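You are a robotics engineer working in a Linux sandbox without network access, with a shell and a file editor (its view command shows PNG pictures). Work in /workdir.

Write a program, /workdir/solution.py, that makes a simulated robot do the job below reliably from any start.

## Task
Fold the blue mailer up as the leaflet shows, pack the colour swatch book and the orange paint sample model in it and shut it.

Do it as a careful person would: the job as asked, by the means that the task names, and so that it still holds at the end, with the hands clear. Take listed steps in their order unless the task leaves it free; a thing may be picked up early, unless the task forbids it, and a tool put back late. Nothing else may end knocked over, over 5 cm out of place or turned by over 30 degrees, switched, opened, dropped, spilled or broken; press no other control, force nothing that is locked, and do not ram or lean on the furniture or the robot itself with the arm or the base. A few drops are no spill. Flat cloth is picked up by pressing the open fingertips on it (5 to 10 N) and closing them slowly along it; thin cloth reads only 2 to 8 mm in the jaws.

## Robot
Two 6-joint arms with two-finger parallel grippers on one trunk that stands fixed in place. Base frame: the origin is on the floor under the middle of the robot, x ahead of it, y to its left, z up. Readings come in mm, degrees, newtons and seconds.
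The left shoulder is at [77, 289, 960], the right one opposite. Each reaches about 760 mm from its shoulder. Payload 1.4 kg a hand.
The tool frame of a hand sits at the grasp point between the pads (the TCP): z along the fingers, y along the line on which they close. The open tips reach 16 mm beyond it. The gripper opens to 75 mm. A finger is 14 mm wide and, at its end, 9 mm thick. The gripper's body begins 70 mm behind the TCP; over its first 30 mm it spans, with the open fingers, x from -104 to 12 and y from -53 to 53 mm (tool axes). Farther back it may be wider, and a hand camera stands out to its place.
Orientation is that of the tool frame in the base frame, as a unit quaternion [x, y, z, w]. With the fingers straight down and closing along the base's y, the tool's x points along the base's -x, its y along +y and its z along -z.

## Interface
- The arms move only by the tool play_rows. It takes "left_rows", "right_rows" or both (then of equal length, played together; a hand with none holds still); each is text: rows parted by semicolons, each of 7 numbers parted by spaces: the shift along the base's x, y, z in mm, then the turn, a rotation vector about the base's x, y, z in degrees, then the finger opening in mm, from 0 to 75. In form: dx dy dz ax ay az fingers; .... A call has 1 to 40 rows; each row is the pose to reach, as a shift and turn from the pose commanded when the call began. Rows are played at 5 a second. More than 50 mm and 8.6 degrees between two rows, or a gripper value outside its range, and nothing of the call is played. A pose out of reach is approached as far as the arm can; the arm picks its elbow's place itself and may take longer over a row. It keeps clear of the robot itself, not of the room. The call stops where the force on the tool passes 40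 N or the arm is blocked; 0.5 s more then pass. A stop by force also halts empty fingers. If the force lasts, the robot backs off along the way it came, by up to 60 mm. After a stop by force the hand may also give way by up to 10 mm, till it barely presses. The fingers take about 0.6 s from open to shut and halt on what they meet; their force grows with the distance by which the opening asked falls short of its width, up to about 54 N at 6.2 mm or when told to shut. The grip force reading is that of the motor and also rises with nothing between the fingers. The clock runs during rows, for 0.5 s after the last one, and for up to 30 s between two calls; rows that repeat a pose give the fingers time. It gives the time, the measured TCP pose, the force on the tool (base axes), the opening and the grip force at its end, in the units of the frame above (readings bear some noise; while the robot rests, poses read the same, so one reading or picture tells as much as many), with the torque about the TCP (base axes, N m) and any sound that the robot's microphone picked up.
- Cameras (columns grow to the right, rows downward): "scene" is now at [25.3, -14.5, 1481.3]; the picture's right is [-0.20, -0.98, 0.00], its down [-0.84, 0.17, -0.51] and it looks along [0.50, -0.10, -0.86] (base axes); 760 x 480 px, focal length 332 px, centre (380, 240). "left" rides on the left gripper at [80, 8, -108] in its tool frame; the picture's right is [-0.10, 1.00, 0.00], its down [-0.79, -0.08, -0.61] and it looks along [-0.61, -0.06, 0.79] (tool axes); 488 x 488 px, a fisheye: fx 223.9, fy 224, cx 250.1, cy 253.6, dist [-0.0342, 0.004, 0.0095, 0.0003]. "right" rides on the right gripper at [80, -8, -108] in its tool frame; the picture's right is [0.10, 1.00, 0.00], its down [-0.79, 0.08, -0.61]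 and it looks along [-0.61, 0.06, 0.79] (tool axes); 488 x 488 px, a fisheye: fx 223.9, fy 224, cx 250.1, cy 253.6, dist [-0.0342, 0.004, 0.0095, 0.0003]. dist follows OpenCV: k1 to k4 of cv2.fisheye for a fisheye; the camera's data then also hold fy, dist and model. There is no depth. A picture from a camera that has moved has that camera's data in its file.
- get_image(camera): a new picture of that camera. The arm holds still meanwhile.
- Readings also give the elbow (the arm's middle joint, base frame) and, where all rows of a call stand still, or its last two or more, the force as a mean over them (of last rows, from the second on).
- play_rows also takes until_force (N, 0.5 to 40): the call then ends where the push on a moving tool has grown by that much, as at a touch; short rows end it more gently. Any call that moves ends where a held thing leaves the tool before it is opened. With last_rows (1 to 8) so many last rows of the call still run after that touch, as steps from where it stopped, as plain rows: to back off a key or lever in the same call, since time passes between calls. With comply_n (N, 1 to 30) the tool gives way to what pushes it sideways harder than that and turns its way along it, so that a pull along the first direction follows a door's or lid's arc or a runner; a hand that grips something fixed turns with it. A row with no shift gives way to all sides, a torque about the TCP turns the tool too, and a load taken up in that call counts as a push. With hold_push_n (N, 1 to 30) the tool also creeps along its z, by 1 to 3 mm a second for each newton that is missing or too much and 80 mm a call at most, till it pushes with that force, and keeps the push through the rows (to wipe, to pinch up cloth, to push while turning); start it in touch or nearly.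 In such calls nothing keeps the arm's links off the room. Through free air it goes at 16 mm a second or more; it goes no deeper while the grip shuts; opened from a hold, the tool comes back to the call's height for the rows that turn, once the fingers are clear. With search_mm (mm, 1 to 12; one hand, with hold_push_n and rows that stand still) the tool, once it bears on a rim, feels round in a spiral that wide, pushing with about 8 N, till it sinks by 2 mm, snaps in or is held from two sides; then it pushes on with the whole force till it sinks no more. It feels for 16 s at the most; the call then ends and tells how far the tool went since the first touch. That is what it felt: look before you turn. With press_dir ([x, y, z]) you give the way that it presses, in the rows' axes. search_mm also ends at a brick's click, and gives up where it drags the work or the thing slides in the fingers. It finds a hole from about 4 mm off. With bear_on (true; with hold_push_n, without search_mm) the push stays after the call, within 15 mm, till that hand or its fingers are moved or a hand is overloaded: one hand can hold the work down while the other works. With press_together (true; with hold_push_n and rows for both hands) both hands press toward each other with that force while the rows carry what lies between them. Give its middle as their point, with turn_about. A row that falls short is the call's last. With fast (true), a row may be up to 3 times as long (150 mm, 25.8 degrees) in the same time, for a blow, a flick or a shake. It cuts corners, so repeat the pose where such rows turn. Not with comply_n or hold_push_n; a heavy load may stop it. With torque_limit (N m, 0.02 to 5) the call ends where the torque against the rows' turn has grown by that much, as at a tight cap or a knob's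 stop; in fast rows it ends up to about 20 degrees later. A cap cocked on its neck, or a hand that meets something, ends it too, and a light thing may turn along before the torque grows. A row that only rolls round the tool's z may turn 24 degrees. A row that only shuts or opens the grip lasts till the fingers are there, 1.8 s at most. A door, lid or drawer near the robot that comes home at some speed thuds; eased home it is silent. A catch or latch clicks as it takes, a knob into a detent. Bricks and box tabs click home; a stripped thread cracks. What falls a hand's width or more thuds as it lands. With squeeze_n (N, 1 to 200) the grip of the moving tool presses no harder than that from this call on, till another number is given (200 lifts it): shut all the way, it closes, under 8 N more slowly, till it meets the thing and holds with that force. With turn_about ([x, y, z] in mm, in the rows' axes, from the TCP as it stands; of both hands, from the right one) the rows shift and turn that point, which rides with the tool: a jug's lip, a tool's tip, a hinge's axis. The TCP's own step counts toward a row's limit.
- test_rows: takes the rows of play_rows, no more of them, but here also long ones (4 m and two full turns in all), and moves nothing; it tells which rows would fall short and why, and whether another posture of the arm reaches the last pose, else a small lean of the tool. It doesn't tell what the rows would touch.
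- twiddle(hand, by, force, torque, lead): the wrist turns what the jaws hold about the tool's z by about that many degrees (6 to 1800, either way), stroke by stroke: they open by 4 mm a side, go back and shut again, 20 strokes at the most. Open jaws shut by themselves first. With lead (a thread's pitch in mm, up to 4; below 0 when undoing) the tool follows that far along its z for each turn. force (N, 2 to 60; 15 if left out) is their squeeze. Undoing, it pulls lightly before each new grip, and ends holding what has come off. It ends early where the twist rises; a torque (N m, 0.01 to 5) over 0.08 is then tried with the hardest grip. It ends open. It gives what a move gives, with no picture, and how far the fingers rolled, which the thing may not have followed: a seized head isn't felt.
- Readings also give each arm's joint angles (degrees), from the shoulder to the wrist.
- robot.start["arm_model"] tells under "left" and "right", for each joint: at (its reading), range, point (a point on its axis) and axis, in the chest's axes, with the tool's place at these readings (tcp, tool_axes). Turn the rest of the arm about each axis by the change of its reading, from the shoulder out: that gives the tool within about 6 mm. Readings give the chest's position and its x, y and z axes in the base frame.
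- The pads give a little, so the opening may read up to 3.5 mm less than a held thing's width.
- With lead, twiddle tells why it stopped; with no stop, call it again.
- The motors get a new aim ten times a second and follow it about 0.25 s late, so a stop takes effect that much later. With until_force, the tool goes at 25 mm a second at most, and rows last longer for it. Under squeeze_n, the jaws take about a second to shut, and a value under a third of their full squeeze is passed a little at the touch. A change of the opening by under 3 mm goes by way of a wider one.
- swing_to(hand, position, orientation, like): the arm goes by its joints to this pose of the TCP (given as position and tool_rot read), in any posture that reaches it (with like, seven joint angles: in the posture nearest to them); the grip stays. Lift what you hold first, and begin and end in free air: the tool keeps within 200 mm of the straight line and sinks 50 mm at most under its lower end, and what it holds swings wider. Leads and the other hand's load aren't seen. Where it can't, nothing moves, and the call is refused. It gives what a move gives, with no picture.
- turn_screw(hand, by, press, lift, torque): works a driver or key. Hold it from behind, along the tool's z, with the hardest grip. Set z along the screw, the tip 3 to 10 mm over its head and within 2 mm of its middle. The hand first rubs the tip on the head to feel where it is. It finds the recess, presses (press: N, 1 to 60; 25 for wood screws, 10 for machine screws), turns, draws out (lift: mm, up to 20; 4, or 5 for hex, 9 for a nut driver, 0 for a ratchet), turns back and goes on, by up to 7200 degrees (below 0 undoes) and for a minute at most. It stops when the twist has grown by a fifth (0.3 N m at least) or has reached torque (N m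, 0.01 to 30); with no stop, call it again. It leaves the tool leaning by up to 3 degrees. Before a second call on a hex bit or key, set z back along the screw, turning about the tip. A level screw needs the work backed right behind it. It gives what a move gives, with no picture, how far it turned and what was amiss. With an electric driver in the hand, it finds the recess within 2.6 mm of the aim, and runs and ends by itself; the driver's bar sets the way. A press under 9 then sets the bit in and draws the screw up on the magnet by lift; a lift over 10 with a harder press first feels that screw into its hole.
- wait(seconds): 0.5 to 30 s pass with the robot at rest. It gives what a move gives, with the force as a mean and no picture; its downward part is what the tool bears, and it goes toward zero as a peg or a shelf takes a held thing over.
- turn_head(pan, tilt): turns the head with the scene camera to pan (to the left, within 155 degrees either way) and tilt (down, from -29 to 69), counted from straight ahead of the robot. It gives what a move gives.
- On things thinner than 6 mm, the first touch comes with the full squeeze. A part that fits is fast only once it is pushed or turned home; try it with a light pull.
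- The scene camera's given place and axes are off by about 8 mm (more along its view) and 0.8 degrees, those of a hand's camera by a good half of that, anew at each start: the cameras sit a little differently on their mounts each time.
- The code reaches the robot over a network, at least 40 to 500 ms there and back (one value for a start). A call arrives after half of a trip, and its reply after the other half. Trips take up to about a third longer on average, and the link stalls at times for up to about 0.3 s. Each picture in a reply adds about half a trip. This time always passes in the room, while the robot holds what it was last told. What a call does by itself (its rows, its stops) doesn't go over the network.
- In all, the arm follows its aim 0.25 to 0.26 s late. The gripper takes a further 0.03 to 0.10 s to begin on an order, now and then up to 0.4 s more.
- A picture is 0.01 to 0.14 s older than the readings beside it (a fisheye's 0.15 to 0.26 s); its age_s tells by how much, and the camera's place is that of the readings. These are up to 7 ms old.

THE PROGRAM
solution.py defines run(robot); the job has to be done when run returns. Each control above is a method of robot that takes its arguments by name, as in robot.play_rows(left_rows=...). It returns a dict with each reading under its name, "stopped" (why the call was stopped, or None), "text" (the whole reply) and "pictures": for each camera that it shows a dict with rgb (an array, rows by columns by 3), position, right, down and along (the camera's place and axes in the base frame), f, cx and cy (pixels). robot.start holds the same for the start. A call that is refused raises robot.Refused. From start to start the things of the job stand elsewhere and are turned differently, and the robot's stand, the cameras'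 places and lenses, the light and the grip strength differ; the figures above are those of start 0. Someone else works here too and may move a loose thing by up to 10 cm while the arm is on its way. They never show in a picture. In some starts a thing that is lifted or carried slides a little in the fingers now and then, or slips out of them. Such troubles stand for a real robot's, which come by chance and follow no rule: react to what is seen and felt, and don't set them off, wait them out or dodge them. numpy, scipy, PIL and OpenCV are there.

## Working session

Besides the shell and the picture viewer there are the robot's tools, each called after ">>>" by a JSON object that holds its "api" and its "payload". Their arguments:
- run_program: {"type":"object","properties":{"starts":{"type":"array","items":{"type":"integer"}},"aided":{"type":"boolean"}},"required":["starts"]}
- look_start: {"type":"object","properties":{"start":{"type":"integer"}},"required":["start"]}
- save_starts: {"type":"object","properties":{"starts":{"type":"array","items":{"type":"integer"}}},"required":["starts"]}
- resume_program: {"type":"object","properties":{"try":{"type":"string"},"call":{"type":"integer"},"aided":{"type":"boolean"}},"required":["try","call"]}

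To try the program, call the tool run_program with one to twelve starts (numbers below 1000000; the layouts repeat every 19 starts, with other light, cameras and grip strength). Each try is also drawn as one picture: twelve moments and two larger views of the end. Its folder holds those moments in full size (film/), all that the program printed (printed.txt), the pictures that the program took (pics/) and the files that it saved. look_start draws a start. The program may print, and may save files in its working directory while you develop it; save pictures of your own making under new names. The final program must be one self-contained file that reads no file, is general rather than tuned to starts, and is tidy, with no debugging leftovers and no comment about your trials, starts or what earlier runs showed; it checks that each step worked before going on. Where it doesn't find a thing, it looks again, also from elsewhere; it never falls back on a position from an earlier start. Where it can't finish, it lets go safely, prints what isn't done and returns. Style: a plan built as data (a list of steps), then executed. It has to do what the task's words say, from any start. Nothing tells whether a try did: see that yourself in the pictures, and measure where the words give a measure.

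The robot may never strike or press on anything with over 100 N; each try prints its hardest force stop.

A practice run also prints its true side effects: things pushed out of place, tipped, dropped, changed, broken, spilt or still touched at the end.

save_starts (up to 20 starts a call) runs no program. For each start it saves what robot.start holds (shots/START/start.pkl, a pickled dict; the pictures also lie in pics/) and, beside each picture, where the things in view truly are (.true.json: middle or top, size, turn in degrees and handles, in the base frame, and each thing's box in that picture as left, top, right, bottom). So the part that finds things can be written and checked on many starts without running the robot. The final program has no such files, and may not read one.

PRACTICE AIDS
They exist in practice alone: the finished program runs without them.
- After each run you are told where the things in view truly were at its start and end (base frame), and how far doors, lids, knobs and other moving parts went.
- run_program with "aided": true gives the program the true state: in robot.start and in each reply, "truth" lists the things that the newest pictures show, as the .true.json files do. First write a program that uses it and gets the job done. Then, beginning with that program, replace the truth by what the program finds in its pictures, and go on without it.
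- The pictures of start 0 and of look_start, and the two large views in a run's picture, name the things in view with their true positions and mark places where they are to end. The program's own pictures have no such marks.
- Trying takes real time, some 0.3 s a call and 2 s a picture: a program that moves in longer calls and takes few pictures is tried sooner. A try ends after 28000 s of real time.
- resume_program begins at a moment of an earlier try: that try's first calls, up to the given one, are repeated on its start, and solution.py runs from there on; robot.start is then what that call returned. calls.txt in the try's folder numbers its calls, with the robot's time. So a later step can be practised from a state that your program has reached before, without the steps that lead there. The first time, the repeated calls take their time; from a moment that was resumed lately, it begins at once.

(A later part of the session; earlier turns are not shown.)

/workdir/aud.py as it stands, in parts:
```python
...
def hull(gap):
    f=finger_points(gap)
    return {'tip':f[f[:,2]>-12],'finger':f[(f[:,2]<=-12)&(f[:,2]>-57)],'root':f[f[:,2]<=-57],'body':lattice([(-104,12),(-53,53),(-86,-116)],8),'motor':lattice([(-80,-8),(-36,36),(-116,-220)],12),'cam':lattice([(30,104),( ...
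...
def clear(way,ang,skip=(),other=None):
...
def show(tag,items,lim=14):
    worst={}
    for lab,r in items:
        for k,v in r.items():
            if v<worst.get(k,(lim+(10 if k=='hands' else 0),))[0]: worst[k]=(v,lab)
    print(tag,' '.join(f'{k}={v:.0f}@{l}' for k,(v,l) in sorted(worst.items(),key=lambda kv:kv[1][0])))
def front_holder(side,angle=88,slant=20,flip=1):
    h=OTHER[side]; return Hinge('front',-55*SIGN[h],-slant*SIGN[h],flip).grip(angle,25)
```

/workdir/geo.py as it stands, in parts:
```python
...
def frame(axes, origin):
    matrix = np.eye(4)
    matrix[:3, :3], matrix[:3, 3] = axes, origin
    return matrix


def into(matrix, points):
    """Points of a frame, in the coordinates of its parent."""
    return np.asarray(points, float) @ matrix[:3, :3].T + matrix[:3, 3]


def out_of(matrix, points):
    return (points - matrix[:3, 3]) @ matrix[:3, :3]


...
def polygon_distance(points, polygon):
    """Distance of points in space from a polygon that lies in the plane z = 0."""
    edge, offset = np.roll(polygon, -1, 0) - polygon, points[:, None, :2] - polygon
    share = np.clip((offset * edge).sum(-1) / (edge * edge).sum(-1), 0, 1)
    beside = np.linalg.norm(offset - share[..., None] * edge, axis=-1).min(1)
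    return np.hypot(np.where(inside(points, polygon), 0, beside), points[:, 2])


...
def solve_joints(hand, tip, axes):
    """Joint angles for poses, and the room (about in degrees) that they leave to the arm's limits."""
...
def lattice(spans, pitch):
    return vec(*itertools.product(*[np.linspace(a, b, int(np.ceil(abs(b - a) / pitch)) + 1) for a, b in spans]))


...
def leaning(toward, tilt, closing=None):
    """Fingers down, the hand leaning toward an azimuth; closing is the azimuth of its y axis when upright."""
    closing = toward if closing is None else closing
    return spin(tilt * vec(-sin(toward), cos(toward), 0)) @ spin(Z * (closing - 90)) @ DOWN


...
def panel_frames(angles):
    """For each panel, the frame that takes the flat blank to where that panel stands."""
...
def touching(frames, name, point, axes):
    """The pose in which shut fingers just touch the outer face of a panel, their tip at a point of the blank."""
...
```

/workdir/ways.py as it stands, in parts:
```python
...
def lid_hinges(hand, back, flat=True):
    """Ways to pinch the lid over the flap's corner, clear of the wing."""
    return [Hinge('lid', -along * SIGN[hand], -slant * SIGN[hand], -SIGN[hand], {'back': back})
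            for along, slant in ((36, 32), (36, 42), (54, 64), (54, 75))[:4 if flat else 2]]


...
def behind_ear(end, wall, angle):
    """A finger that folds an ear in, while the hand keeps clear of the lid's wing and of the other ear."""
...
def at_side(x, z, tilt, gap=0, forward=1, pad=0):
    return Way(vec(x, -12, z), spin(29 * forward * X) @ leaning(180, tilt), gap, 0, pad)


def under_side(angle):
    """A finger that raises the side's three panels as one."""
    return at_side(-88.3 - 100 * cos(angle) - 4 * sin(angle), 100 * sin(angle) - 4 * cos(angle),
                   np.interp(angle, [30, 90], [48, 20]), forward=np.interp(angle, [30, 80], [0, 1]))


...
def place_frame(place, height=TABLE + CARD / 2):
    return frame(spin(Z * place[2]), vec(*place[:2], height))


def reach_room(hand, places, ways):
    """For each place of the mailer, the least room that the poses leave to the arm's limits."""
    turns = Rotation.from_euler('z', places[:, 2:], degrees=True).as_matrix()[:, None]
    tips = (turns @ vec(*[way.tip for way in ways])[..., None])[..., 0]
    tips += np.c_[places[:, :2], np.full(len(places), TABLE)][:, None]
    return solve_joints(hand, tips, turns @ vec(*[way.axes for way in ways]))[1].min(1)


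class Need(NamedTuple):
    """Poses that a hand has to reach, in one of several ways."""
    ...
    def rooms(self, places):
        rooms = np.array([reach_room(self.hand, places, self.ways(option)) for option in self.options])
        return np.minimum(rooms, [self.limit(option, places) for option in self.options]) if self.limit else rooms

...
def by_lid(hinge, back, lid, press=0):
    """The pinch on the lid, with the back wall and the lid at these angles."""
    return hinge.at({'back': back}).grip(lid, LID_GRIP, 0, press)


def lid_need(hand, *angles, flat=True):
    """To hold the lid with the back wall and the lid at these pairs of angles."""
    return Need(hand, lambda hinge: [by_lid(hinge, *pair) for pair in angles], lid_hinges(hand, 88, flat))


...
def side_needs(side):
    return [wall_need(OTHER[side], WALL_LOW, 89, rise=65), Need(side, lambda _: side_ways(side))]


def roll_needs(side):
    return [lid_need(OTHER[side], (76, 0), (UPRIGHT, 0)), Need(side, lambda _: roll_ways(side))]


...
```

View /workdir/v/a.png

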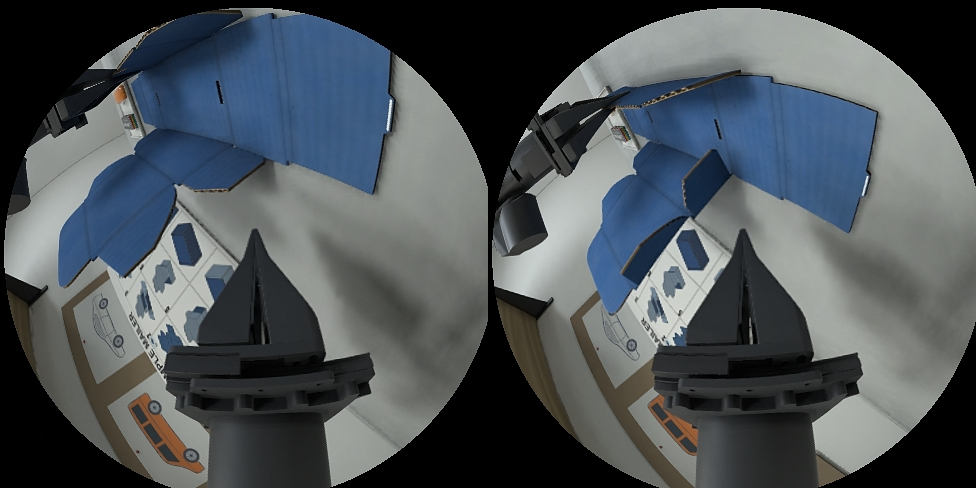

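```bash
cd /workdir && cat > o1.py <<'E'
from aud import *
from scipy.optimize import differential_evolution
import time
def fat():
    s=[]
    for back in np.arange(0,87,8.6):
        t=np.interp(back,[0,27,58,86],[2.5,8,20,20]); w=np.interp(back,[0,86],[7,90])
        s.append(lattice([(-w,7),(-t,t),(-back,-back)],12))
    return np.concatenate(s)
FAT=fat(); BODY=np.concatenate([lattice([(-104,12),(-53,53),(-86,-116)],18),lattice([(-80,-8),(-36,36),(-116,-220)],26),lattice([(30,104),(-22,22),(-116,-150)],22)])
ALL=np.concatenate([FAT,BODY])
def dist(P,fr,n): return polygon_distance(out_of(fr[n],P),PANELS[n].outline).min()
H=front_holder(LEFT); OT=cKDTree(into(frame(H.axes,H.tip),np.concatenate(list(hull(0).values()))))
def ev(a,h,ax,Bs,rad=122):
    out=dict(w=99,t=99,f=99,h=99,ear=99)
    for B in Bs:
        fr=panel_frames({'back':B,'left back ear':a,'front':88}); w=touching(fr,'left back ear',(-rad,h),ax); P=into(frame(w.axes,w.tip),ALL)
        out['w']=min(out['w'],dist(P,fr,'left wing'),dist(P,fr,'lid')); out['t']=min(out['t'],P[len(FAT)//4:,2].min())
        out['f']=min(out['f'],dist(P,fr,'front'),dist(P,fr,'left front ear')); out['h']=min(out['h'],OT.query(P)[0].min())
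        out['ear']=min(out['ear'],-abs(out_of(fr['left back ear'],w.tip)[2]))
    return out,w
if __name__=='__main__':
    for lab,f in (('old',lambda a:(69,leaning(np.interp(a,[0,144],[182,208]),48))),('new',lambda a:(84,leaning(np.interp(a,[0,40,90,144],[195,200,222,243]),53,183)))):
        for a,Bs in ((0,(78,)),(40,(95,)),(70,(93,)),(100,(86,)),(120,(86,)),(140,(85,)),(140,(75,))):
            print(lab,a,Bs,{k:round(v) for k,v in ev(a,*f(a),Bs)[0].items()})
    for a,Bs in ((40,(80,95)),(75,(80,94)),(105,(78,88)),(142,(74,86))):
        R=[]
        for h in (66,76,88):
          for tow in range(170,261,15):
            for tilt in (35,45,55,65):
              for rel in range(-90,91,22):
                o,w=ev(a,h,leaning(tow,tilt,tow+rel),Bs[1:]); R.append((min(o['w']-22,o['t']-10,o['f']-12,o['h']-25,(o['ear']+12)*3),h,tow,tilt,rel,o))
        R.sort(key=lambda r:-r[0]); print(a)
        for r in R[:9]: print('  ',round(r[0]),r[1:5],{k:round(v) for k,v in r[5].items()})
E
time python3 o1.py
```

```text
old 0 (78,) {'w': 23, 't': 33, 'f': 88, 'h': 99, 'ear': -11}
old 40 (95,) {'w': 21, 't': 34, 'f': 75, 'h': 99, 'ear': -8}
old 70 (93,) {'w': 13, 't': 34, 'f': 55, 'h': 99, 'ear': -7}
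old 100 (86,) {'w': 3, 't': 38, 'f': 41, 'h': 99, 'ear': -4}
old 120 (86,) {'w': 2, 't': 38, 'f': 30, 'h': 99, 'ear': -4}
old 140 (85,) {'w': 1, 't': 38, 'f': 25, 'h': 93, 'ear': -5}
old 140 (75,) {'w': 4, 't': 42, 'f': 29, 'h': 90, 'ear': -5}
new 0 (78,) {'w': 31, 't': 37, 'f': 76, 'h': 99, 'ear': -14}
new 40 (95,) {'w': 27, 't': 39, 'f': 69, 'h': 99, 'ear': -8}
new 70 (93,) {'w': 15, 't': 41, 'f': 44, 'h': 99, 'ear': -7}
new 100 (86,) {'w': 25, 't': 35, 'f': 31, 'h': 99, 'ear': -4}
new 120 (86,) {'w': 24, 't': 29, 'f': 22, 'h': 81, 'ear': -4}
new 140 (85,) {'w': 25, 't': 25, 'f': 20, 'h': 63, 'ear': -5}
new 140 (75,) {'w': 28, 't': 28, 'f': 27, 'h': 62, 'ear': -4}
40
   13 (88, 185, 65, -2) {'w': 38, 't': 23, 'f': 75, 'h': 99, 'ear': -7}
   13 (88, 170, 65, -2) {'w': 35, 't': 23, 'f': 75, 'h': 99, 'ear': -6}
   12 (88, 200, 65, -2) {'w': 39, 't': 23, 'f': 68, 'h': 99, 'ear': -8}
   12 (88, 200, 65, -24) {'w': 34, 't': 23, 'f': 65, 'h': 99, 'ear': -8}
   12 (76, 200, 55, -2) {'w': 35, 't': 28, 'f': 69, 'h': 99, 'ear': -8}
   12 (88, 200, 55, -2) {'w': 35, 't': 40, 'f': 68, 'h': 99, 'ear': -8}
   12 (88, 215, 65, -2) {'w': 40, 't': 23, 'f': 55, 'h': 99, 'ear': -8}
   11 (76, 215, 55, -2) {'w': 38, 't': 28, 'f': 56, 'h': 99, 'ear': -8}
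   11 (88, 215, 55, -2) {'w': 38, 't': 40, 'f': 56, 'h': 99, 'ear': -8}
75
   12 (88, 230, 45, 20) {'w': 34, 't': 35, 'f': 25, 'h': 59, 'ear': -8}
   12 (88, 215, 65, -2) {'w': 39, 't': 22, 'f': 33, 'h': 99, 'ear': -7}
   12 (88, 200, 65, -2) {'w': 34, 't': 22, 'f': 47, 'h': 99, 'ear': -6}
   11 (76, 215, 55, -2) {'w': 33, 't': 28, 'f': 33, 'h': 99, 'ear': -7}
   11 (88, 215, 55, -2) {'w': 33, 't': 40, 'f': 34, 'h': 99, 'ear': -7}
   10 (88, 215, 35, 86) {'w': 32, 't': 43, 'f': 25, 'h': 79, 'ear': -7}
   9 (88, 230, 65, -24) {'w': 37, 't': 22, 'f': 21, 'h': 99, 'ear': -8}
   9 (88, 200, 45, 86) {'w': 33, 't': 19, 'f': 39, 'h': 99, 'ear': -7}
   9 (88, 215, 45, 86) {'w': 38, 't': 19, 'f': 22, 'h': 93, 'ear': -6}
105
   11 (88, 230, 45, 42) {'w': 41, 't': 22, 'f': 23, 'h': 39, 'ear': -7}
   10 (88, 230, 45, 20) {'w': 37, 't': 38, 'f': 22, 'h': 39, 'ear': -7}
   8 (88, 215, 65, -2) {'w': 30, 't': 26, 'f': 20, 'h': 99, 'ear': -5}
   8 (88, 260, 45, -90) {'w': 31, 't': 46, 'f': 24, 'h': 33, 'ear': -6}
   8 (88, 245, 55, -68) {'w': 34, 't': 19, 'f': 20, 'h': 69, 'ear': -4}
   7 (88, 215, 45, 42) {'w': 29, 't': 22, 'f': 26, 'h': 61, 'ear': -7}
   7 (88, 260, 45, -68) {'w': 29, 't': 46, 'f': 24, 'h': 50, 'ear': -4}
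   6 (88, 245, 45, -90) {'w': 28, 't': 46, 'f': 23, 'h': 40, 'ear': -6}
   6 (88, 245, 45, -24) {'w': 28, 't': 57, 'f': 19, 'h': 73, 'ear': -7}
142
   3 (88, 245, 55, -68) {'w': 25, 't': 19, 'f': 20, 'h': 52, 'ear': -5}
   1 (88, 260, 45, -68) {'w': 23, 't': 46, 'f': 24, 'h': 33, 'ear': -5}
   0 (88, 230, 55, -90) {'w': 22, 't': 20, 'f': 17, 'h': 30, 'ear': -5}
   -1 (88, 245, 55, -90) {'w': 26, 't': 20, 'f': 17, 'h': 24, 'ear': -5}
   -2 (76, 260, 45, -90) {'w': 20, 't': 35, 'f': 18, 'h': 26, 'ear': -6}
   -2 (88, 260, 45, -24) {'w': 26, 't': 57, 'f': 10, 'h': 33, 'ear': -4}
   -2 (88, 260, 45, -46) {'w': 23, 't': 57, 'f': 10, 'h': 36, 'ear': -4}
   -2 (88, 230, 35, 64) {'w': 24, 't': 42, 'f': 14, 'h': 23, 'ear': -7}
   -2 (88, 260, 55, -68) {'w': 26, 't': 19, 'f': 10, 'h': 38, 'ear': -4}
real	0m13.312s
user	0m13.396s
sys	0m0.060s
```

```bash
cd /workdir && cat > o2.py <<'E'
from o1 import *
def ev2(a,h,ax,B,lid,rad=122):
    fr=panel_frames({'back':B,'left back ear':a,'front':88,'lid':lid}); w=touching(fr,'left back ear',(-rad,h),ax); P=into(frame(w.axes,w.tip),ALL)
    o=dict(w=min(dist(P,fr,'left wing'),dist(P,fr,'lid')),t=P[len(FAT)//4:,2].min(),f=min(dist(P,fr,'front'),dist(P,fr,'left front ear')),b=dist(P,fr,'back'))
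    return {k:round(v) for k,v in o.items()}
for lid in (-25,-40):
  for lab,f in (('old',lambda a:(69,leaning(np.interp(a,[0,144],[182,208]),48))),('A',lambda a:(80,leaning(np.interp(a,[0,70,144],[190,208,222]),54))),('B',lambda a:(80,leaning(np.interp(a,[0,70,144],[192,212,230]),54,np.interp(a,[0,70,144],[192,212,212])))),('C',lambda a:(76,leaning(np.interp(a,[0,70,144],[190,208,220]),54,np.interp(a,[0,70,144],[190,208,200]))))):
    print(lid,lab,*[f'{a}:'+' '.join(f'{k}{v}' for k,v in ev2(a,*f(a),88,lid).items() if v<40) for a in (-15,0,40,70,100,120,146)],sep=' | ')
E
python3 o2.py; set -f; ./lg 035 33 | head -30;  ./lg 035 24,25,27 | grep -v "^[0-9]* \(stroke\|closed\|roll\|ear\|look\)" | awk '/set back/{f=1} /^#/{f=0;print} !f&&!/^#/' | head -70
```

```text
-25 | old | -15:w19 t35 b34 | 0:w23 t35 b35 | 40:w27 t36 b35 | 70:w21 t37 b32 | 100:w10 t37 b23 | 120:w6 t37 f29 b15 | 146:w4 t37 f24 b5
-25 | A | -15:w30 t35 b34 | 0:w36 t36 b35 | 40:t37 b36 | 70:t37 b33 | 100:w34 t37 f24 b30 | 120:w26 t37 f11 b23 | 146:w15 t37 f4 b13
-25 | B | -15:w30 t35 b33 | 0:w37 t36 b34 | 40:t37 b36 | 70:t37 b34 | 100:w34 t37 f20 b31 | 120:w26 t36 f8 b25 | 146:w17 t36 f4 b16
-25 | C | -15:w29 t31 b34 | 0:w36 t32 b35 | 40:t33 b36 | 70:t33 b33 | 100:w29 t33 f28 b29 | 120:w19 t32 f18 b21 | 146:w11 t32 f19 b11
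-40 | old | -15:w20 t35 b34 | 0:w24 t35 b35 | 40:w30 t36 b35 | 70:w26 t37 b32 | 100:w16 t37 b23 | 120:w9 t37 f29 b15 | 146:w4 t37 f24 b5
-40 | A | -15:w32 t35 b34 | 0:w37 t36 b35 | 40:t37 b36 | 70:t37 b33 | 100:w35 t37 f24 b30 | 120:w27 t37 f11 b23 | 146:w17 t37 f4 b13
-40 | B | -15:w32 t35 b33 | 0:w38 t36 b34 | 40:t37 b36 | 70:t37 b34 | 100:w36 t37 f20 b31 | 120:w27 t36 f8 b25 | 146:w17 t36 f4 b16
-40 | C | -15:w33 t31 b34 | 0:w39 t32 b35 | 40:t33 b36 | 70:t33 b33 | 100:w31 t33 f28 b29 | 120:w22 t32 f18 b21 | 146:w12 t32 f19 b11
# 035_start33
4 look right 0.96 [-9.2 0.9 3.9]
8 look left 0.99 [-3.4 9.1 0.6]
12 touch [5.8 5.2] l[-49 -82 0] F[-1 -1 5] op75 | 
15 touch [1.6 1.6] l[-50 -81 1] F[-1 0 5] op75 | 
20 squeezed 3.5 l[-51 -88 -2] F[2 0 24] op57 err[-1 -6 y1] | 
21 lift 38.1 l[-53 -63 -2] F[-3 -4 14] op0 err[2 -9 y1] | 
30 touch [5.1 4.4] l[-51 -80 0] F[0 0 6] op75 | 
33 touch [0. 0.3] l[-51 -80 2] F[-1 0 8] op75 | 
38 squeezed 2.3 l[-52 -88 -2] F[1 1 23] op60 err[-1 -4 y0] | 
39 lift 43.4 l[-54 -65 -1] F[-2 -4 14] op0 err[0 -8 y1] | 
48 touch [3.9 3.4] l[-53 -81 1] F[0 0 7] op74 | 
53 squeezed 1.3 l[-51 -91 -2] F[1 1 23] op58 err[-1 -3 y0] | 
54 lift 11.2 l[-53 -67 0] F[-3 -4 14] op0 err[2 -6 y1] | 
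63 touch [4. 3.4] l[-52 -80 1] F[-1 0 8] op75 | 
68 squeezed 1.8 l[-50 -92 -2] F[0 0 21] op41 err[-1 -7 y0] | 
TROUBLE front the front panel stays flat ['fold_front:233', 'take:178']
75 AFTER | 
76 == front | 
78 look left 0.96 [ 2.2 -8.1 0.2]
82 touch [ 0.5 0.2] l[-54 -82 0] F[0 1 9] op75 | 
87 squeezed 0.1 l[-53 -92 -2] F[0 2 21] op55 | 
95 touch [ 0.2 0.7] l[-56 -82 0] F[0 1 9] op74 | 
100 squeezed 2.4 l[-55 -92 -2] F[1 1 23] op53 err[0 -2 y0] | 
108 touch [0.5 0.1] l[-55 -81 0] F[0 1 9] op75 | 
113 squeezed 4.9 l[-55 -94 -2] F[1 1 22] op54 err[1 -2 y0] | 
121 touch [0.6 0.2] l[-55 -82 0] F[0 0 9] op75 | 
126 squeezed 0.8 l[-54 -93 -3] F[1 1 23] op58 err[1 -2 y0] | 
127 lift 0.2 l[-55 -70 1] F[-1 -4 15] op0 err[1 -6 y1] | 
TROUBLE front the front panel stays flat ['fold_front:233', 'take:178']
# 035_start24
12 touch [0.2 0.4] l[-56 -82 0] F[0 0 10] op75 | 
17 squeezed 2.9 l[-57 -87 -1] F[-1 0 21] op61 err[0 -3 y0] | 
18 lift 8.4 l[-56 -78 20] F[0 -6 19] op56 err[0 -3 y0] | F=42
29 squeezed 2.5 l[-55 -87 -1] F[-1 0 24] op59 err[0 -4 y1] | F=16
30 lift 8.6 l[-53 -78 19] F[0 -4 20] op52 err[1 -5 y1] | F=59
39 scoop 24 l[-55 -73 26] F[0 0 0] op40 | F=28
40 pinch l[-55 -68 33] F[0 0 0] op2 err[1 15 y-1] | F=43
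44 over l[-57 -14 26] F[2 1 7] op2 err[-6 -6 y0] | F=146 lfe=-22 rfe=-22
46 == front | F=82 lfe=-9 rfe=-9
53 pinch l[-57 -56 28] F[1 -1 0] op2 | F=77 lfe=-3
63 press l[-27 -18 0] F[2 0 13] op0 | F=74 B=10 lid=8 lfe=-6
72 back held r[47 20 163] F[1 1 0] op0 | B=100
76 == back | B=52 lid=1
81 pinch r[35 141 120] F[2 0 0] op2 | 
85 back over r[35 -75 86] F[3 1 5] op2 err[-4 -5 y1] | B=140 lid=10 rbe=-9
# 035_start25
12 touch [1.9 1.7] l[-56 -84 1] F[-1 -1 9] op75 | 
17 squeezed 13.6 l[-59 -90 0] F[0 0 20] op58 err[0 -5 y1] | 
18 lift 7.6 l[-64 -82 17] F[-1 -7 18] op55 err[0 -5 y1] | F=40
29 squeezed 7.9 l[-56 -90 -1] F[0 0 22] op60 err[-1 -7 y0] | F=16
30 lift 7.6 l[-63 -81 16] F[-2 -6 18] op53 err[0 -6 y0] | F=59
39 scoop 24 l[-55 -74 22] F[-1 -2 1] op40 | F=27
40 pinch l[-54 -72 27] F[1 0 0] op2 z2 t2 | F=44
44 over l[-56 -15 19] F[-2 -1 5] op2 err[5 3 y-2] z3 t2 | F=145 lfe=-18 rfe=-18
46 == front | F=80 lfe=-7 rfe=-7
54 pinch l[-57 -55 28] F[0 0 0] op2 err[-1 3 y-1] | lfe=-4
64 press l[-27 -24 -1] F[0 0 14] op0 z1 t1 | F=74 B=10 lid=7
73 back held r[46 37 166] F[0 4 1] op0 | B=95
77 == back | B=44 lid=0
82 pinch r[54 157 106] F[0 0 0] op2 | 
86 back over r[51 -74 84] F[0 -1 5] op2 err[-2 -1 y0] | B=140 lid=10 rbe=-7
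# 035_start27
12 touch [2.4 2.1] l[-52 -80 3] F[0 0 8] op75 | 
17 squeezed 9.8 l[-48 -85 0] F[1 0 19] op65 err[1 -3 y0] | 
18 lift 9.0 l[-50 -72 21] F[1 -4 20] op57 err[0 -2 y1] | F=42
29 squeezed 11.3 l[-47 -86 -1] F[1 0 21] op56 err[0 -5 y1] | F=14
37 scoop 24 l[-53 -68 29] F[-1 -2 0] op40 | F=37
38 pinch l[-55 -72 28] F[-1 0 2] op3 err[-3 8 y0] | F=44
41 over l[-56 -15 21] F[2 -1 6] op2 err[-4 0 y0] z1 t1 | F=147 lfe=-25 rfe=-25
43 == front | F=81 lfe=-11 rfe=-11
50 pinch l[-58 -56 28] F[0 0 1] op2 | lfe=-3
60 press l[-26 -18 0] F[1 0 12] op0 | F=77 B=12 lid=9 lfe=-8
69 back held r[48 19 164] F[1 1 0] op0 err[-1 2 y0] | B=100
73 == back | B=52 lid=1
78 pinch r[36 141 121] F[2 0 0] op2 | 
82 back over r[36 -76 88] F[2 -1 6] op2 err[-4 -8 y2] | B=140 lid=10 rbe=-7
```

```bash
cd /workdir && cat > o3.py <<'E'
from o1 import *
def ev2(a,h,ax,B,lid,rad=122):
    fr=panel_frames({'back':B,'left back ear':a,'front':86,'lid':lid}); w=touching(fr,'left back ear',(-rad,h),ax); P=into(frame(w.axes,w.tip),ALL)
    o=dict(w=min(dist(P,fr,'left wing'),dist(P,fr,'lid'),dist(P,fr,'flap')),t=P[len(FAT)//4:,2].min(),f=min(dist(P,fr,'front'),dist(P,fr,'left front ear')),b=dist(P,fr,'back'),e=-abs(out_of(fr['left back ear'],w.tip)[2]))
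    return {k:round(v) for k,v in o.items()}
if __name__=='__main__':
  for lid,B in ((-30,87),):
    for a in (0,40,75,110,144):
        R=[]
        for h in (78,88):
          for tow in range(170,261,10):
            for tilt in (20,28,36,44,52):
              for rel in (-90,-68,-45,-22,0,22,45,60,75,90,110):
                o=ev2(a,h,leaning(tow,tilt,tow+rel),B,lid); R.append((min(o['w']-18,o['t']-12,o['f']-10,o['b']-10,(o['e']+14)*3),h,tow,tilt,rel,o))
        R.sort(key=lambda r:-r[0]); print(a)
        for r in R[:8]: print('  ',round(r[0]),r[1:5],*[f'{k}{v}' for k,v in r[5].items()])
E
time python3 o3.py
```

```text
0
   14 (78, 180, 36, 90) w32 t34 f91 b32 e-7
   14 (78, 180, 36, 110) w32 t28 f87 b32 e-7
   13 (88, 190, 44, 90) w31 t26 f85 b32 e-8
   12 (78, 170, 36, 110) w30 t28 f98 b31 e-6
   12 (78, 180, 52, 0) w30 t37 f99 b35 e-9
   12 (78, 190, 36, 90) w33 t34 f82 b32 e-10
   12 (78, 190, 36, 110) w31 t27 f73 b33 e-10
   12 (78, 190, 52, 0) w35 t37 f82 b34 e-10
40
   22 (78, 200, 36, 90) w40 t36 f53 b32 e-6
   21 (78, 200, 28, 110) w39 t45 f47 b31 e-5
   21 (78, 210, 28, 110) w40 t45 f36 b31 e-6
   21 (78, 210, 36, 90) w41 t36 f43 b32 e-7
   21 (78, 220, 36, 90) w42 t36 f34 b32 e-7
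   20 (78, 210, 28, 90) w38 t46 f48 b32 e-7
   19 (78, 190, 36, 90) w37 t36 f64 b31 e-6
   18 (78, 190, 28, 110) w36 t45 f59 b31 e-5
75
   21 (78, 200, 36, 90) w40 t37 f42 b32 e-7
   21 (78, 210, 28, 90) w40 t47 f33 b31 e-7
   21 (78, 210, 36, 90) w43 t37 f31 b32 e-7
   21 (78, 210, 52, 0) w41 t39 f42 b33 e-7
   21 (88, 200, 44, 22) w39 t39 f52 b33 e-7
   21 (88, 210, 36, 90) w39 t47 f33 b32 e-7
   20 (88, 200, 36, 90) w38 t47 f45 b32 e-7
   20 (88, 210, 28, 90) w38 t57 f37 b31 e-7
110
   21 (88, 210, 36, 60) w39 t39 f35 b34 e-7
   21 (88, 220, 36, 45) w41 t43 f32 b34 e-7
   21 (88, 220, 36, 60) w39 t39 f31 b35 e-7
   20 (88, 210, 36, 45) w38 t43 f37 b33 e-7
   19 (88, 210, 36, 75) w37 t41 f31 b34 e-7
   19 (88, 230, 36, 22) w40 t56 f29 b33 e-7
   19 (88, 230, 36, 45) w40 t43 f29 b35 e-7
   18 (78, 210, 28, 75) w36 t46 f31 b34 e-7
144
   13 (88, 250, 28, 22) w31 t66 f27 b25 e-7
   13 (88, 260, 28, 22) w31 t66 f27 b25 e-7
   12 (78, 250, 20, 22) w30 t63 f29 b25 e-7
   12 (78, 260, 20, 22) w30 t63 f27 b24 e-8
   11 (78, 240, 20, 45) w29 t58 f27 b24 e-8
   11 (78, 250, 20, 45) w29 t58 f21 b24 e-8
   11 (88, 220, 36, 45) w29 t42 f22 b23 e-6
   11 (88, 230, 28, 45) w29 t59 f28 b25 e-7
real	0m14.085s
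user	0m14.178s
sys	0m0.056s
```

```bash
cd /workdir && cat > o4.py <<'E'
from o3 import *
K=[0,45,80,115,146]
def path(a): return np.interp(a,K,[78,78,82,87,88]),leaning(np.interp(a,K,[184,198,206,214,226]),np.interp(a,K,[36,36,36,36,32]),np.interp(a,K,[274,288,286,272,270]))
for lid,B in ((0,78),(0,88),(-15,87),(-30,87),(-30,92),(-40,87)):
    print(lid,B,*[f'{a}:'+' '.join(f'{k}{v}' for k,v in ev2(a,*path(a),B,lid).items() if v<33 and k!='e') for a in (-15,0,20,45,70,100,120,146)],sep=' | ')
def W(a,B=87): h,ax=path(a); return touching(panel_frames({'back':B,'left back ear':a}),'left back ear',(-122,h),ax)
for hg in lid_hinges(RIGHT,87):
    o=by_lid(hg,87,-30); show(str(hg.slant),[(a,{'hands':clear(W(a),A(B=87),other=o)['hands']}) for a in (0,70,146)],200)
P=lattice([(320,520),(-75,340),(-150,-30)],12)
def rng(r): Q=P[r>10]; return (round(r.max()),len(Q),P[r.argmax()],Q.min(0) if len(Q) else 0,Q.max(0) if len(Q) else 0)
for s in HANDS:
    e=reach_room(s,P,[W(a).on(s) for a in (-15,45,80,146)]+[W(-15).but(vec(-35,0,25)).on(s)])
    print(s,'ear',*rng(e))
    for l in (0,-20,-30):
        hd=lid_need(OTHER[s],(87,0),(87,l)).rooms(P).max(0); print('  holder',l,*rng(np.minimum(e,hd)))
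    rn=roll_needs(s); r=np.minimum(rn[0].rooms(P).max(0),rn[1].rooms(P).max(0)); print('  roll',*rng(r)); print('  all',*rng(np.minimum(r,np.minimum(e,hd))))
    sn=Need(s,lambda _:[w.on(s) for w in [behind_ear('front',86,a) for a in (-15,60,146)]+[at_side(-235,10,48,forward=0),under_side(60)]]).rooms(P)[0]; print('  all+front',*rng(np.minimum(sn,np.minimum(r,np.minimum(e,hd)))))
E
time python3 o4.py
```

```text
0 | 78 | -15:w20 t30 | 0:w26 t32 b32 | 20:w30 b32 | 45:b32 | 70: | 100:w31 | 120:w32 b32 | 146:w23 f29 b22
0 | 88 | -15:w22 b32 | 0:w24 b32 | 20:w27 b32 | 45:w26 b31 | 70:w30 b32 | 100:w15 | 120:w18 f29 | 146:w10 f24 b23
-15 | 87 | -15:w25 b32 | 0:w28 b32 | 20:w31 b32 | 45:b31 | 70:b32 | 100:w32 | 120:w32 f29 | 146:w25 f24 b23
-30 | 87 | -15:w29 b32 | 0:w32 b32 | 20:b32 | 45:b31 | 70:b32 | 100: | 120:f29 | 146:w29 f24 b23
-30 | 92 | -15:w29 b32 | 0:w32 b32 | 20:b32 | 45:b31 | 70:b32 | 100: | 120:f27 | 146:w27 f22 b23
-40 | 87 | -15:w27 b32 | 0:w31 b32 | 20:b32 | 45:b31 | 70:b32 | 100: | 120:f29 | 146:w29 f24 b23
32 hands=121@146
42 hands=121@146
64 hands=129@146
75 hands=129@146
left ear 32 854 [ 331.8  114.7 -102. ] [ 320.   -63.1 -126. ] [520. 340. -54.]
  holder 0 32 600 [ 331.8  114.7 -102. ] [ 320.   -63.1 -126. ] [496.5 340.  -78. ]
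  holder -20 32 502 [ 331.8  114.7 -102. ] [ 320.   -63.1 -126. ] [461.2 316.3 -78. ]
  holder -30 30 439 [ 320.   138.4 -102. ] [ 320.   -63.1 -126. ] [437.6 316.3 -78. ]
  roll 29 350 [ 402.4  -63.1 -102. ] [ 331.8  -75.  -114. ] [484.7 185.9 -78. ]
  all 18 115 [ 378.8   55.4 -102. ] [ 331.8  -63.1 -114. ] [437.6 185.9 -90. ]
  all+front 17 79 [ 378.8   55.4 -102. ] [ 331.8  -63.1 -114. ] [437.6 162.1 -90. ]
right ear 28 135 [320.  -51.3 -66. ] [320. -75. -78.] [437.6  67.3 -54. ]
  holder 0 28 135 [320.  -51.3 -66. ] [320. -75. -78.] [437.6  67.3 -54. ]
  holder -20 28 135 [320.  -51.3 -66. ] [320. -75. -78.] [437.6  67.3 -54. ]
  holder -30 28 135 [320.  -51.3 -66. ] [320. -75. -78.] [437.6  67.3 -54. ]
  roll 29 416 [402.4  67.3 -78. ] [ 331.8  -75.  -102. ] [484.7 268.9 -66. ]
  all 18 61 [378.8 -51.3 -78. ] [331.8 -75.  -78. ] [437.6  67.3 -66. ]
  all+front 18 49 [378.8 -51.3 -78. ] [331.8 -75.  -78. ] [437.6  67.3 -66. ]
real	0m1.941s
user	0m2.014s
sys	0m0.116s
```

```bash
cd /workdir && cat > o5.py <<'E'
from o3 import *
P=lattice([(380,500),(-20,250),(-130,-40)],15); lid=-22
HD={s:lid_need(OTHER[s],(87,0),(87,lid)).rooms(P).max(0) for s in HANDS}; print({s:(HD[s]>10).sum() for s in HANDS},len(P))
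for a in (0,45,80,115,144):
    R=[]
    for h in (84,):
      for tow in range(170,271,12):
        for tilt in (20,28,36,44,52,60):
          for rel in (-90,-68,-45,-22,0,22,45,68,90,110):
            ax=leaning(tow,tilt,tow+rel); w=touching(panel_frames({'back':87,'left back ear':a}),'left back ear',(-122,h),ax)
            n=[int((np.minimum(HD[s],reach_room(s,P,[w.on(s)]))>10).sum()) for s in HANDS]
            if min(n)<30: continue
            o=ev2(a,h,ax,87,lid); R.append((min(o['w']-18,o['t']-12,o['f']-10,o['b']-10,(o['e']+14)*3),n,h,tow,tilt,rel,o))
    R.sort(key=lambda r:-r[0]); print(a); best=0
    for r in R[:60]:
        if r[1][1]>best*.93: print('  ',round(r[0]),r[1],r[2:6],*[f'{k}{v}' for k,v in r[6].items()]); best=max(best,r[1][1])
E
time python3 o5.py
```

```text
{'left': np.int64(555), 'right': np.int64(528)} 1197
0
   15 [71, 43] (84, 182, 60, 0) w41 t29 f99 b36 e-9
   12 [163, 83] (84, 182, 36, 90) w30 t40 f92 b32 e-7
   10 [137, 81] (84, 182, 44, 90) w34 t22 f92 b32 e-7
   9 [138, 87] (84, 194, 52, 0) w34 t43 f80 b34 e-11
   9 [126, 90] (84, 194, 60, 0) w40 t29 f78 b34 e-11
   9 [298, 138] (84, 206, 36, 68) w27 t33 f71 b32 e-11
   3 [239, 131] (84, 206, 52, 0) w34 t43 f60 b33 e-13
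   3 [231, 138] (84, 206, 60, 0) w38 t29 f57 b34 e-13
   1 [268, 133] (84, 206, 36, 45) w19 t36 f72 b33 e-13
   1 [285, 138] (84, 206, 44, 68) w32 t13 f67 b33 e-12
   0 [261, 142] (84, 206, 44, 45) w28 t16 f69 b33 e-14
   0 [247, 134] (84, 206, 52, -22) w31 t42 f60 b35 e-14
   0 [260, 160] (84, 206, 60, -45) w23 t13 f68 b36 e-14
   0 [367, 197] (84, 218, 36, 45) w22 t36 f60 b32 e-14
   -2 [430, 188] (84, 230, 28, 45) w16 t53 f60 b32 e-13
45
   20 [328, 73] (84, 206, 36, 90) w38 t42 f50 b32 e-6
   19 [370, 190] (84, 206, 36, 68) w37 t35 f54 b32 e-7
   18 [314, 185] (84, 206, 44, 22) w42 t34 f62 b36 e-8
   18 [298, 188] (84, 206, 52, 0) w42 t45 f66 b36 e-8
   18 [277, 199] (84, 206, 60, 0) w43 t31 f65 b37 e-8
   18 [411, 248] (84, 218, 44, 0) w42 t55 f57 b36 e-8
   18 [404, 268] (84, 218, 52, 0) w44 t45 f55 b36 e-8
   18 [402, 287] (84, 218, 60, -22) w40 t30 f54 b37 e-8
   18 [393, 281] (84, 218, 60, 0) w44 t31 f54 b37 e-8
   15 [414, 270] (84, 218, 52, -22) w36 t44 f59 b36 e-9
   15 [480, 289] (84, 230, 36, 0) w40 t60 f47 b35 e-9
   15 [482, 325] (84, 230, 44, 0) w43 t55 f43 b35 e-9
   15 [491, 361] (84, 230, 52, 0) w44 t45 f40 b35 e-9
   15 [491, 385] (84, 230, 60, 0) w44 t31 f38 b35 e-9
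   12 [508, 363] (84, 230, 52, -45) w31 t35 f50 b36 e-10
   12 [497, 385] (84, 230, 60, -22) w42 t30 f46 b37 e-10
   11 [545, 415] (84, 230, 52, -90) w30 t23 f26 b33 e-7
80
   21 [355, 85] (84, 206, 36, 90) w40 t43 f35 b32 e-7
   21 [446, 308] (84, 218, 52, 0) w41 t45 f34 b33 e-7
   19 [447, 331] (84, 218, 60, -22) w37 t31 f37 b33 e-7
   19 [436, 327] (84, 218, 60, 0) w43 t31 f31 b34 e-7
   18 [512, 313] (84, 230, 28, 22) w41 t62 f39 b36 e-8
   18 [511, 333] (84, 230, 36, 0) w40 t61 f35 b34 e-8
   18 [521, 358] (84, 230, 36, 22) w45 t52 f33 b36 e-8
   18 [520, 374] (84, 230, 44, 0) w43 t55 f28 b35 e-8
   18 [530, 401] (84, 230, 52, -22) w38 t45 f29 b34 e-8
   18 [552, 399] (84, 242, 36, 0) w45 t61 f30 b36 e-8
   18 [543, 410] (84, 242, 36, 22) w44 t52 f28 b35 e-8
   18 [553, 429] (84, 242, 44, -22) w39 t54 f28 b34 e-8
   17 [540, 409] (84, 230, 52, -45) w35 t36 f36 b33 e-6
   17 [555, 471] (84, 254, 44, -45) w36 t55 f27 b34 e-8
   17 [555, 486] (84, 266, 44, -68) w35 t45 f27 b33 e-8
   16 [555, 471] (84, 242, 52, -45) w37 t36 f26 b34 e-7
   16 [555, 480] (84, 254, 44, -90) w34 t46 f26 b33 e-6
   16 [555, 473] (84, 254, 44, -68) w34 t45 f32 b32 e-6
   16 [555, 487] (84, 266, 44, -90) w34 t45 f27 b32 e-7
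   15 [555, 456] (84, 242, 44, -90) w33 t46 f27 b32 e-6
115
   18 [437, 164] (84, 218, 28, 68) w37 t52 f30 b33 e-8
   18 [499, 312] (84, 218, 36, 45) w39 t39 f28 b33 e-7
   18 [536, 308] (84, 242, 20, 22) w36 t70 f39 b34 e-8
   18 [540, 370] (84, 242, 28, 22) w41 t62 f30 b34 e-8
   18 [551, 408] (84, 254, 28, 0) w40 t66 f29 b33 e-8
   18 [532, 393] (84, 266, 28, 0) w42 t66 f29 b34 e-8
   17 [555, 413] (84, 266, 28, -22) w35 t65 f29 b32 e-8
   14 [555, 485] (84, 266, 44, -90) w32 t46 f26 b31 e-6
   13 [555, 466] (84, 242, 44, -90) w31 t46 f25 b31 e-6
   13 [551, 461] (84, 254, 36, 0) w42 t61 f23 b33 e-8
   13 [555, 481] (84, 254, 44, -90) w31 t46 f25 b31 e-6
   13 [555, 474] (84, 254, 44, -68) w31 t45 f27 b30 e-4
   13 [555, 453] (84, 266, 36, -45) w31 t60 f24 b30 e-6
   12 [555, 471] (84, 266, 36, -22) w38 t60 f22 b33 e-8
   12 [555, 489] (84, 266, 44, -68) w31 t45 f22 b30 e-4
   11 [555, 488] (84, 242, 52, -68) w32 t23 f22 b30 e-5
   10 [555, 467] (84, 230, 52, -90) w33 t24 f20 b31 e-6
144
   14 [526, 369] (84, 266, 28, 0) w32 t65 f25 b25 e-7
   12 [537, 344] (84, 242, 28, 22) w30 t62 f25 b24 e-6
   8 [550, 387] (84, 254, 28, 0) w26 t65 f24 b22 e-6
   7 [555, 505] (84, 254, 52, -90) w25 t23 f17 b22 e-6
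   7 [555, 507] (84, 266, 52, -90) w27 t23 f17 b22 e-6
   6 [555, 488] (84, 242, 52, -90) w24 t23 f17 b21 e-5
   5 [555, 500] (84, 254, 52, -68) w25 t23 f15 b21 e-5
   5 [555, 476] (84, 266, 44, -90) w23 t45 f29 b22 e-6
   4 [555, 481] (84, 242, 52, -68) w22 t23 f23 b21 e-5
   4 [555, 478] (84, 266, 44, -68) w22 t45 f18 b21 e-5
   2 [555, 473] (84, 242, 52, -45) w22 t35 f12 b21 e-5
real	0m12.977s
user	0m13.101s
sys	0m0.052s
```

```bash
cd /workdir && cat > o6.py <<'E'
from o3 import *
K=[0,45,80,115,146]
def path(a): t=np.interp(a,K,[204,222,235,250,258]); return 84,leaning(t,np.interp(a,K,[56,52,42,32,28]),t+np.interp(a,K,[0,0,0,8,10]))
for lid,B in ((0,80),(0,88),(-12,87),(-22,87),(-22,92)):
    print(lid,B,*[f'{a}:'+' '.join(f'{k}{v}' for k,v in ev2(a,*path(a),B,lid).items() if v<33 and k!='e' or k=='e' and v<-10) for a in (-15,0,20,45,70,100,120,146)],sep=' | ')
def W(a,B=87): h,ax=path(a); return touching(panel_frames({'back':B,'left back ear':a}),'left back ear',(-122,h),ax)
for a in (-15,0,20,45): print(a,W(a).at)
for hg in lid_hinges(RIGHT,87):
    o=by_lid(hg,87,-20); show(str(hg.slant),[(a,{'hands':clear(W(a),A(B=87),other=o)['hands']}) for a in (0,70,146)],200)
P=lattice([(320,520),(-75,340),(-150,-30)],12)
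def rng(r): Q=P[r>10]; return (round(r.max()),len(Q),P[r.argmax()],Q.min(0) if len(Q) else 0,Q.max(0) if len(Q) else 0)
for s in HANDS:
    e=reach_room(s,P,[W(a).on(s) for a in (-15,45,80,146)]+[W(-15).but(vec(-35,0,25)).on(s)])
    print(s,'ear',*rng(e))
    for l in (0,-15,-22):
        hd=lid_need(OTHER[s],(87,0),(87,l)).rooms(P).max(0); print('  holder',l,*rng(np.minimum(e,hd)))
    rn=roll_needs(s); r=np.minimum(rn[0].rooms(P).max(0),rn[1].rooms(P).max(0)); print('  roll',*rng(r)); print('  all',*rng(np.minimum(r,np.minimum(e,hd))))
    sn=Need(s,lambda _:[w.on(s) for w in [behind_ear('front',86,a) for a in (-15,60,146)]+[at_side(-235,10,48,forward=0),under_side(60)]]).rooms(P)[0]; print('  all+front',*rng(np.minimum(sn,np.minimum(r,np.minimum(e,hd)))))
    sn=side_needs(s); print('  present',*rng(np.minimum(sn[0].rooms(P).max(0),sn[1].rooms(P).max(0))))
E
time python3 o6.py
```

```text
0 | 80 | -15:w26 t31 e-19 | 0:e-14 | 20:e-12 | 45: | 70:f32 | 100:f26 | 120:f27 | 146:w32 f26 b24
0 | 88 | -15:w22 e-17 | 0:e-13 | 20: | 45: | 70:f31 | 100:w30 f24 | 120:w26 f25 b32 | 146:w19 f23 b24
-12 | 87 | -15:w28 e-18 | 0:e-13 | 20: | 45: | 70:f31 | 100:f25 | 120:f25 b32 | 146:w31 f23 b24
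-22 | 87 | -15:w29 e-18 | 0:e-13 | 20: | 45: | 70:f31 | 100:f25 | 120:f25 b32 | 146:w31 f23 b24
-22 | 92 | -15:w29 e-17 | 0:e-13 | 20: | 45: | 70:f29 | 100:f21 | 120:f25 b32 | 146:w30 f22 b24
-15 [-116.2   79.7   31.1]
0 [-122.    66.1   31.8]
20 [-123.3   50.3   32.6]
45 [-117.    32.9   33.5]
32 hands=99@146
42 hands=99@146
64 hands=101@146
75 hands=100@146
left ear 32 1048 [402.4 280.7 -78. ] [ 320.  -75. -126.] [520. 340. -54.]
  holder 0 32 750 [390.6 209.6 -90. ] [ 320.  -75. -126.] [520.  316.3 -78. ]
  holder -15 32 644 [ 367.1  138.4 -102. ] [ 320.  -75. -126.] [484.7 304.4 -78. ]
  holder -22 32 597 [ 367.1  138.4 -102. ] [ 320.  -75. -126.] [472.9 304.4 -78. ]
  roll 29 350 [ 402.4  -63.1 -102. ] [ 331.8  -75.  -114. ] [484.7 185.9 -78. ]
  all 19 179 [414.1 126.6 -90. ] [ 331.8  -75.  -114. ] [461.2 185.9 -90. ]
  all+front 18 134 [414.1 126.6 -90. ] [ 331.8  -75.  -114. ] [461.2 162.1 -90. ]
  present 37 559 [508.2 -27.6 -78. ] [ 355.3  -75.  -102. ] [520.  233.3 -54. ]
right ear 31 316 [331.8 -75.  -66. ] [320. -75. -90.] [520.  150.3 -54. ]
  holder 0 31 316 [331.8 -75.  -66. ] [320. -75. -90.] [520.  150.3 -54. ]
  holder -15 31 301 [331.8 -75.  -66. ] [320. -75. -90.] [484.7 150.3 -54. ]
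  holder -22 31 295 [331.8 -75.  -66. ] [320. -75. -90.] [472.9 150.3 -54. ]
  roll 29 416 [402.4  67.3 -78. ] [ 331.8  -75.  -102. ] [484.7 268.9 -66. ]
  all 19 123 [378.8 -51.3 -78. ] [331.8 -75.  -90. ] [461.2 126.6 -66. ]
  all+front 18 105 [378.8 -51.3 -78. ] [331.8 -75.  -90. ] [461.2 126.6 -66. ]
  present 36 833 [ 508.2   19.9 -102. ] [ 355.3  -75.  -126. ] [520.  304.4 -78. ]
real	0m2.149s
user	0m2.194s
sys	0m0.152s
```

```bash
cd /workdir && cat > o7.py <<'E'
from o3 import *
P=lattice([(320,520),(-75,340),(-150,-30)],12)
def rng(r): Q=P[r>10]; return (round(r.max()),len(Q),P[r.argmax()],Q.min(0) if len(Q) else 0,Q.max(0) if len(Q) else 0)
for ax in ((195,53,183),(204,56,204),(204,56,190),(204,50,190),(200,50,180),(215,52,200),(258,28,268),(250,30,250)):
    w=touching(panel_frames({'back':87}),'left back ear',(-122,84),leaning(*ax))
    for s in HANDS: print(ax,s,*rng(reach_room(s,P,[w.on(s)])))
    w=w.on(RIGHT); M=place_frame(vec(430,200,-85)); print('     q',*solve_joints(RIGHT,into(M,w.tip),M[:3,:3]@w.axes))
E
time python3 o7.py
```

```text
(195, 53, 183) left 58 3077 [496.5 -63.1 -66. ] [ 320.  -75. -126.] [520. 340. -30.]
(195, 53, 183) right 59 3258 [ 484.7   91.  -114. ] [ 320.  -75. -150.] [520. 340. -54.]
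     q [27.2 64.2 69.9  7.2 50.5 39.6] 26.554054943587722
(204, 56, 204) left 54 3130 [449.4 -63.1 -78. ] [ 320.  -75. -126.] [520. 340. -30.]
(204, 56, 204) right 54 3162 [ 472.9   67.3 -102. ] [ 320.  -75. -150.] [520. 340. -54.]
     q [ 27.3  60.3  84.4 -11.7  55.1  61.9] 36.654137431015826
(204, 56, 190) left 56 3240 [449.4 -75.  -78. ] [ 320.  -75. -126.] [520. 340. -30.]
(204, 56, 190) right 57 3399 [ 461.2   91.  -102. ] [ 320.  -75. -150.] [520. 340. -54.]
     q [ 27.9  59.8  83.1 -10.1  55.5  48.4] 35.74447694194065
(204, 50, 190) left 59 3572 [508.2 -39.4 -66. ] [ 320.  -75. -126.] [520. 340. -30.]
(204, 50, 190) right 59 3500 [ 508.2   31.7 -114. ] [ 320.  -75. -150.] [520. 340. -54.]
     q [28.9 59.7 77.7  1.2 59.1 45.8] 31.987261274515998
(200, 50, 180) left 59 3407 [496.5 -39.4 -66. ] [ 320.  -75. -126.] [520. 340. -30.]
(200, 50, 180) right 59 3449 [ 496.5   43.6 -114. ] [ 320.  -75. -150.] [520. 340. -54.]
     q [28.7 61.4 72.7  6.4 56.4 36.1] 28.474600688275586
(215, 52, 200) left 59 3852 [472.9 -63.1 -78. ] [ 320.  -75. -138.] [520. 340. -30.]
(215, 52, 200) right 59 3635 [ 472.9   67.3 -102. ] [ 320.  -75. -150.] [520. 340. -42.]
     q [ 30.3  55.9  88.5 -12.5  67.   55.7] 39.54248169062062
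(258, 28, 268) left 59 3979 [ 331.8  257.  -114. ] [ 320.  -75. -150.] [520. 340. -42.]
(258, 28, 268) right 52 1506 [355.3 -75.  -54. ] [ 320.  -75. -102.] [520. 257. -30.]
     q [ 40.   54.8  76.2  22.9 100.6 120.5] -2.5138454483118693
(250, 30, 250) left 59 4542 [ 355.3  245.1 -102. ] [ 320.  -75. -150.] [520. 340. -30.]
(250, 30, 250) right 58 2112 [343.5 -63.1 -66. ] [ 320.  -75. -114.] [520.  316.3 -30. ]
     q [ 38.1  55.1  76.1  19.5  96.5 101.4] 16.594642371774313
real	0m0.838s
user	0m0.974s
sys	0m0.060s
```

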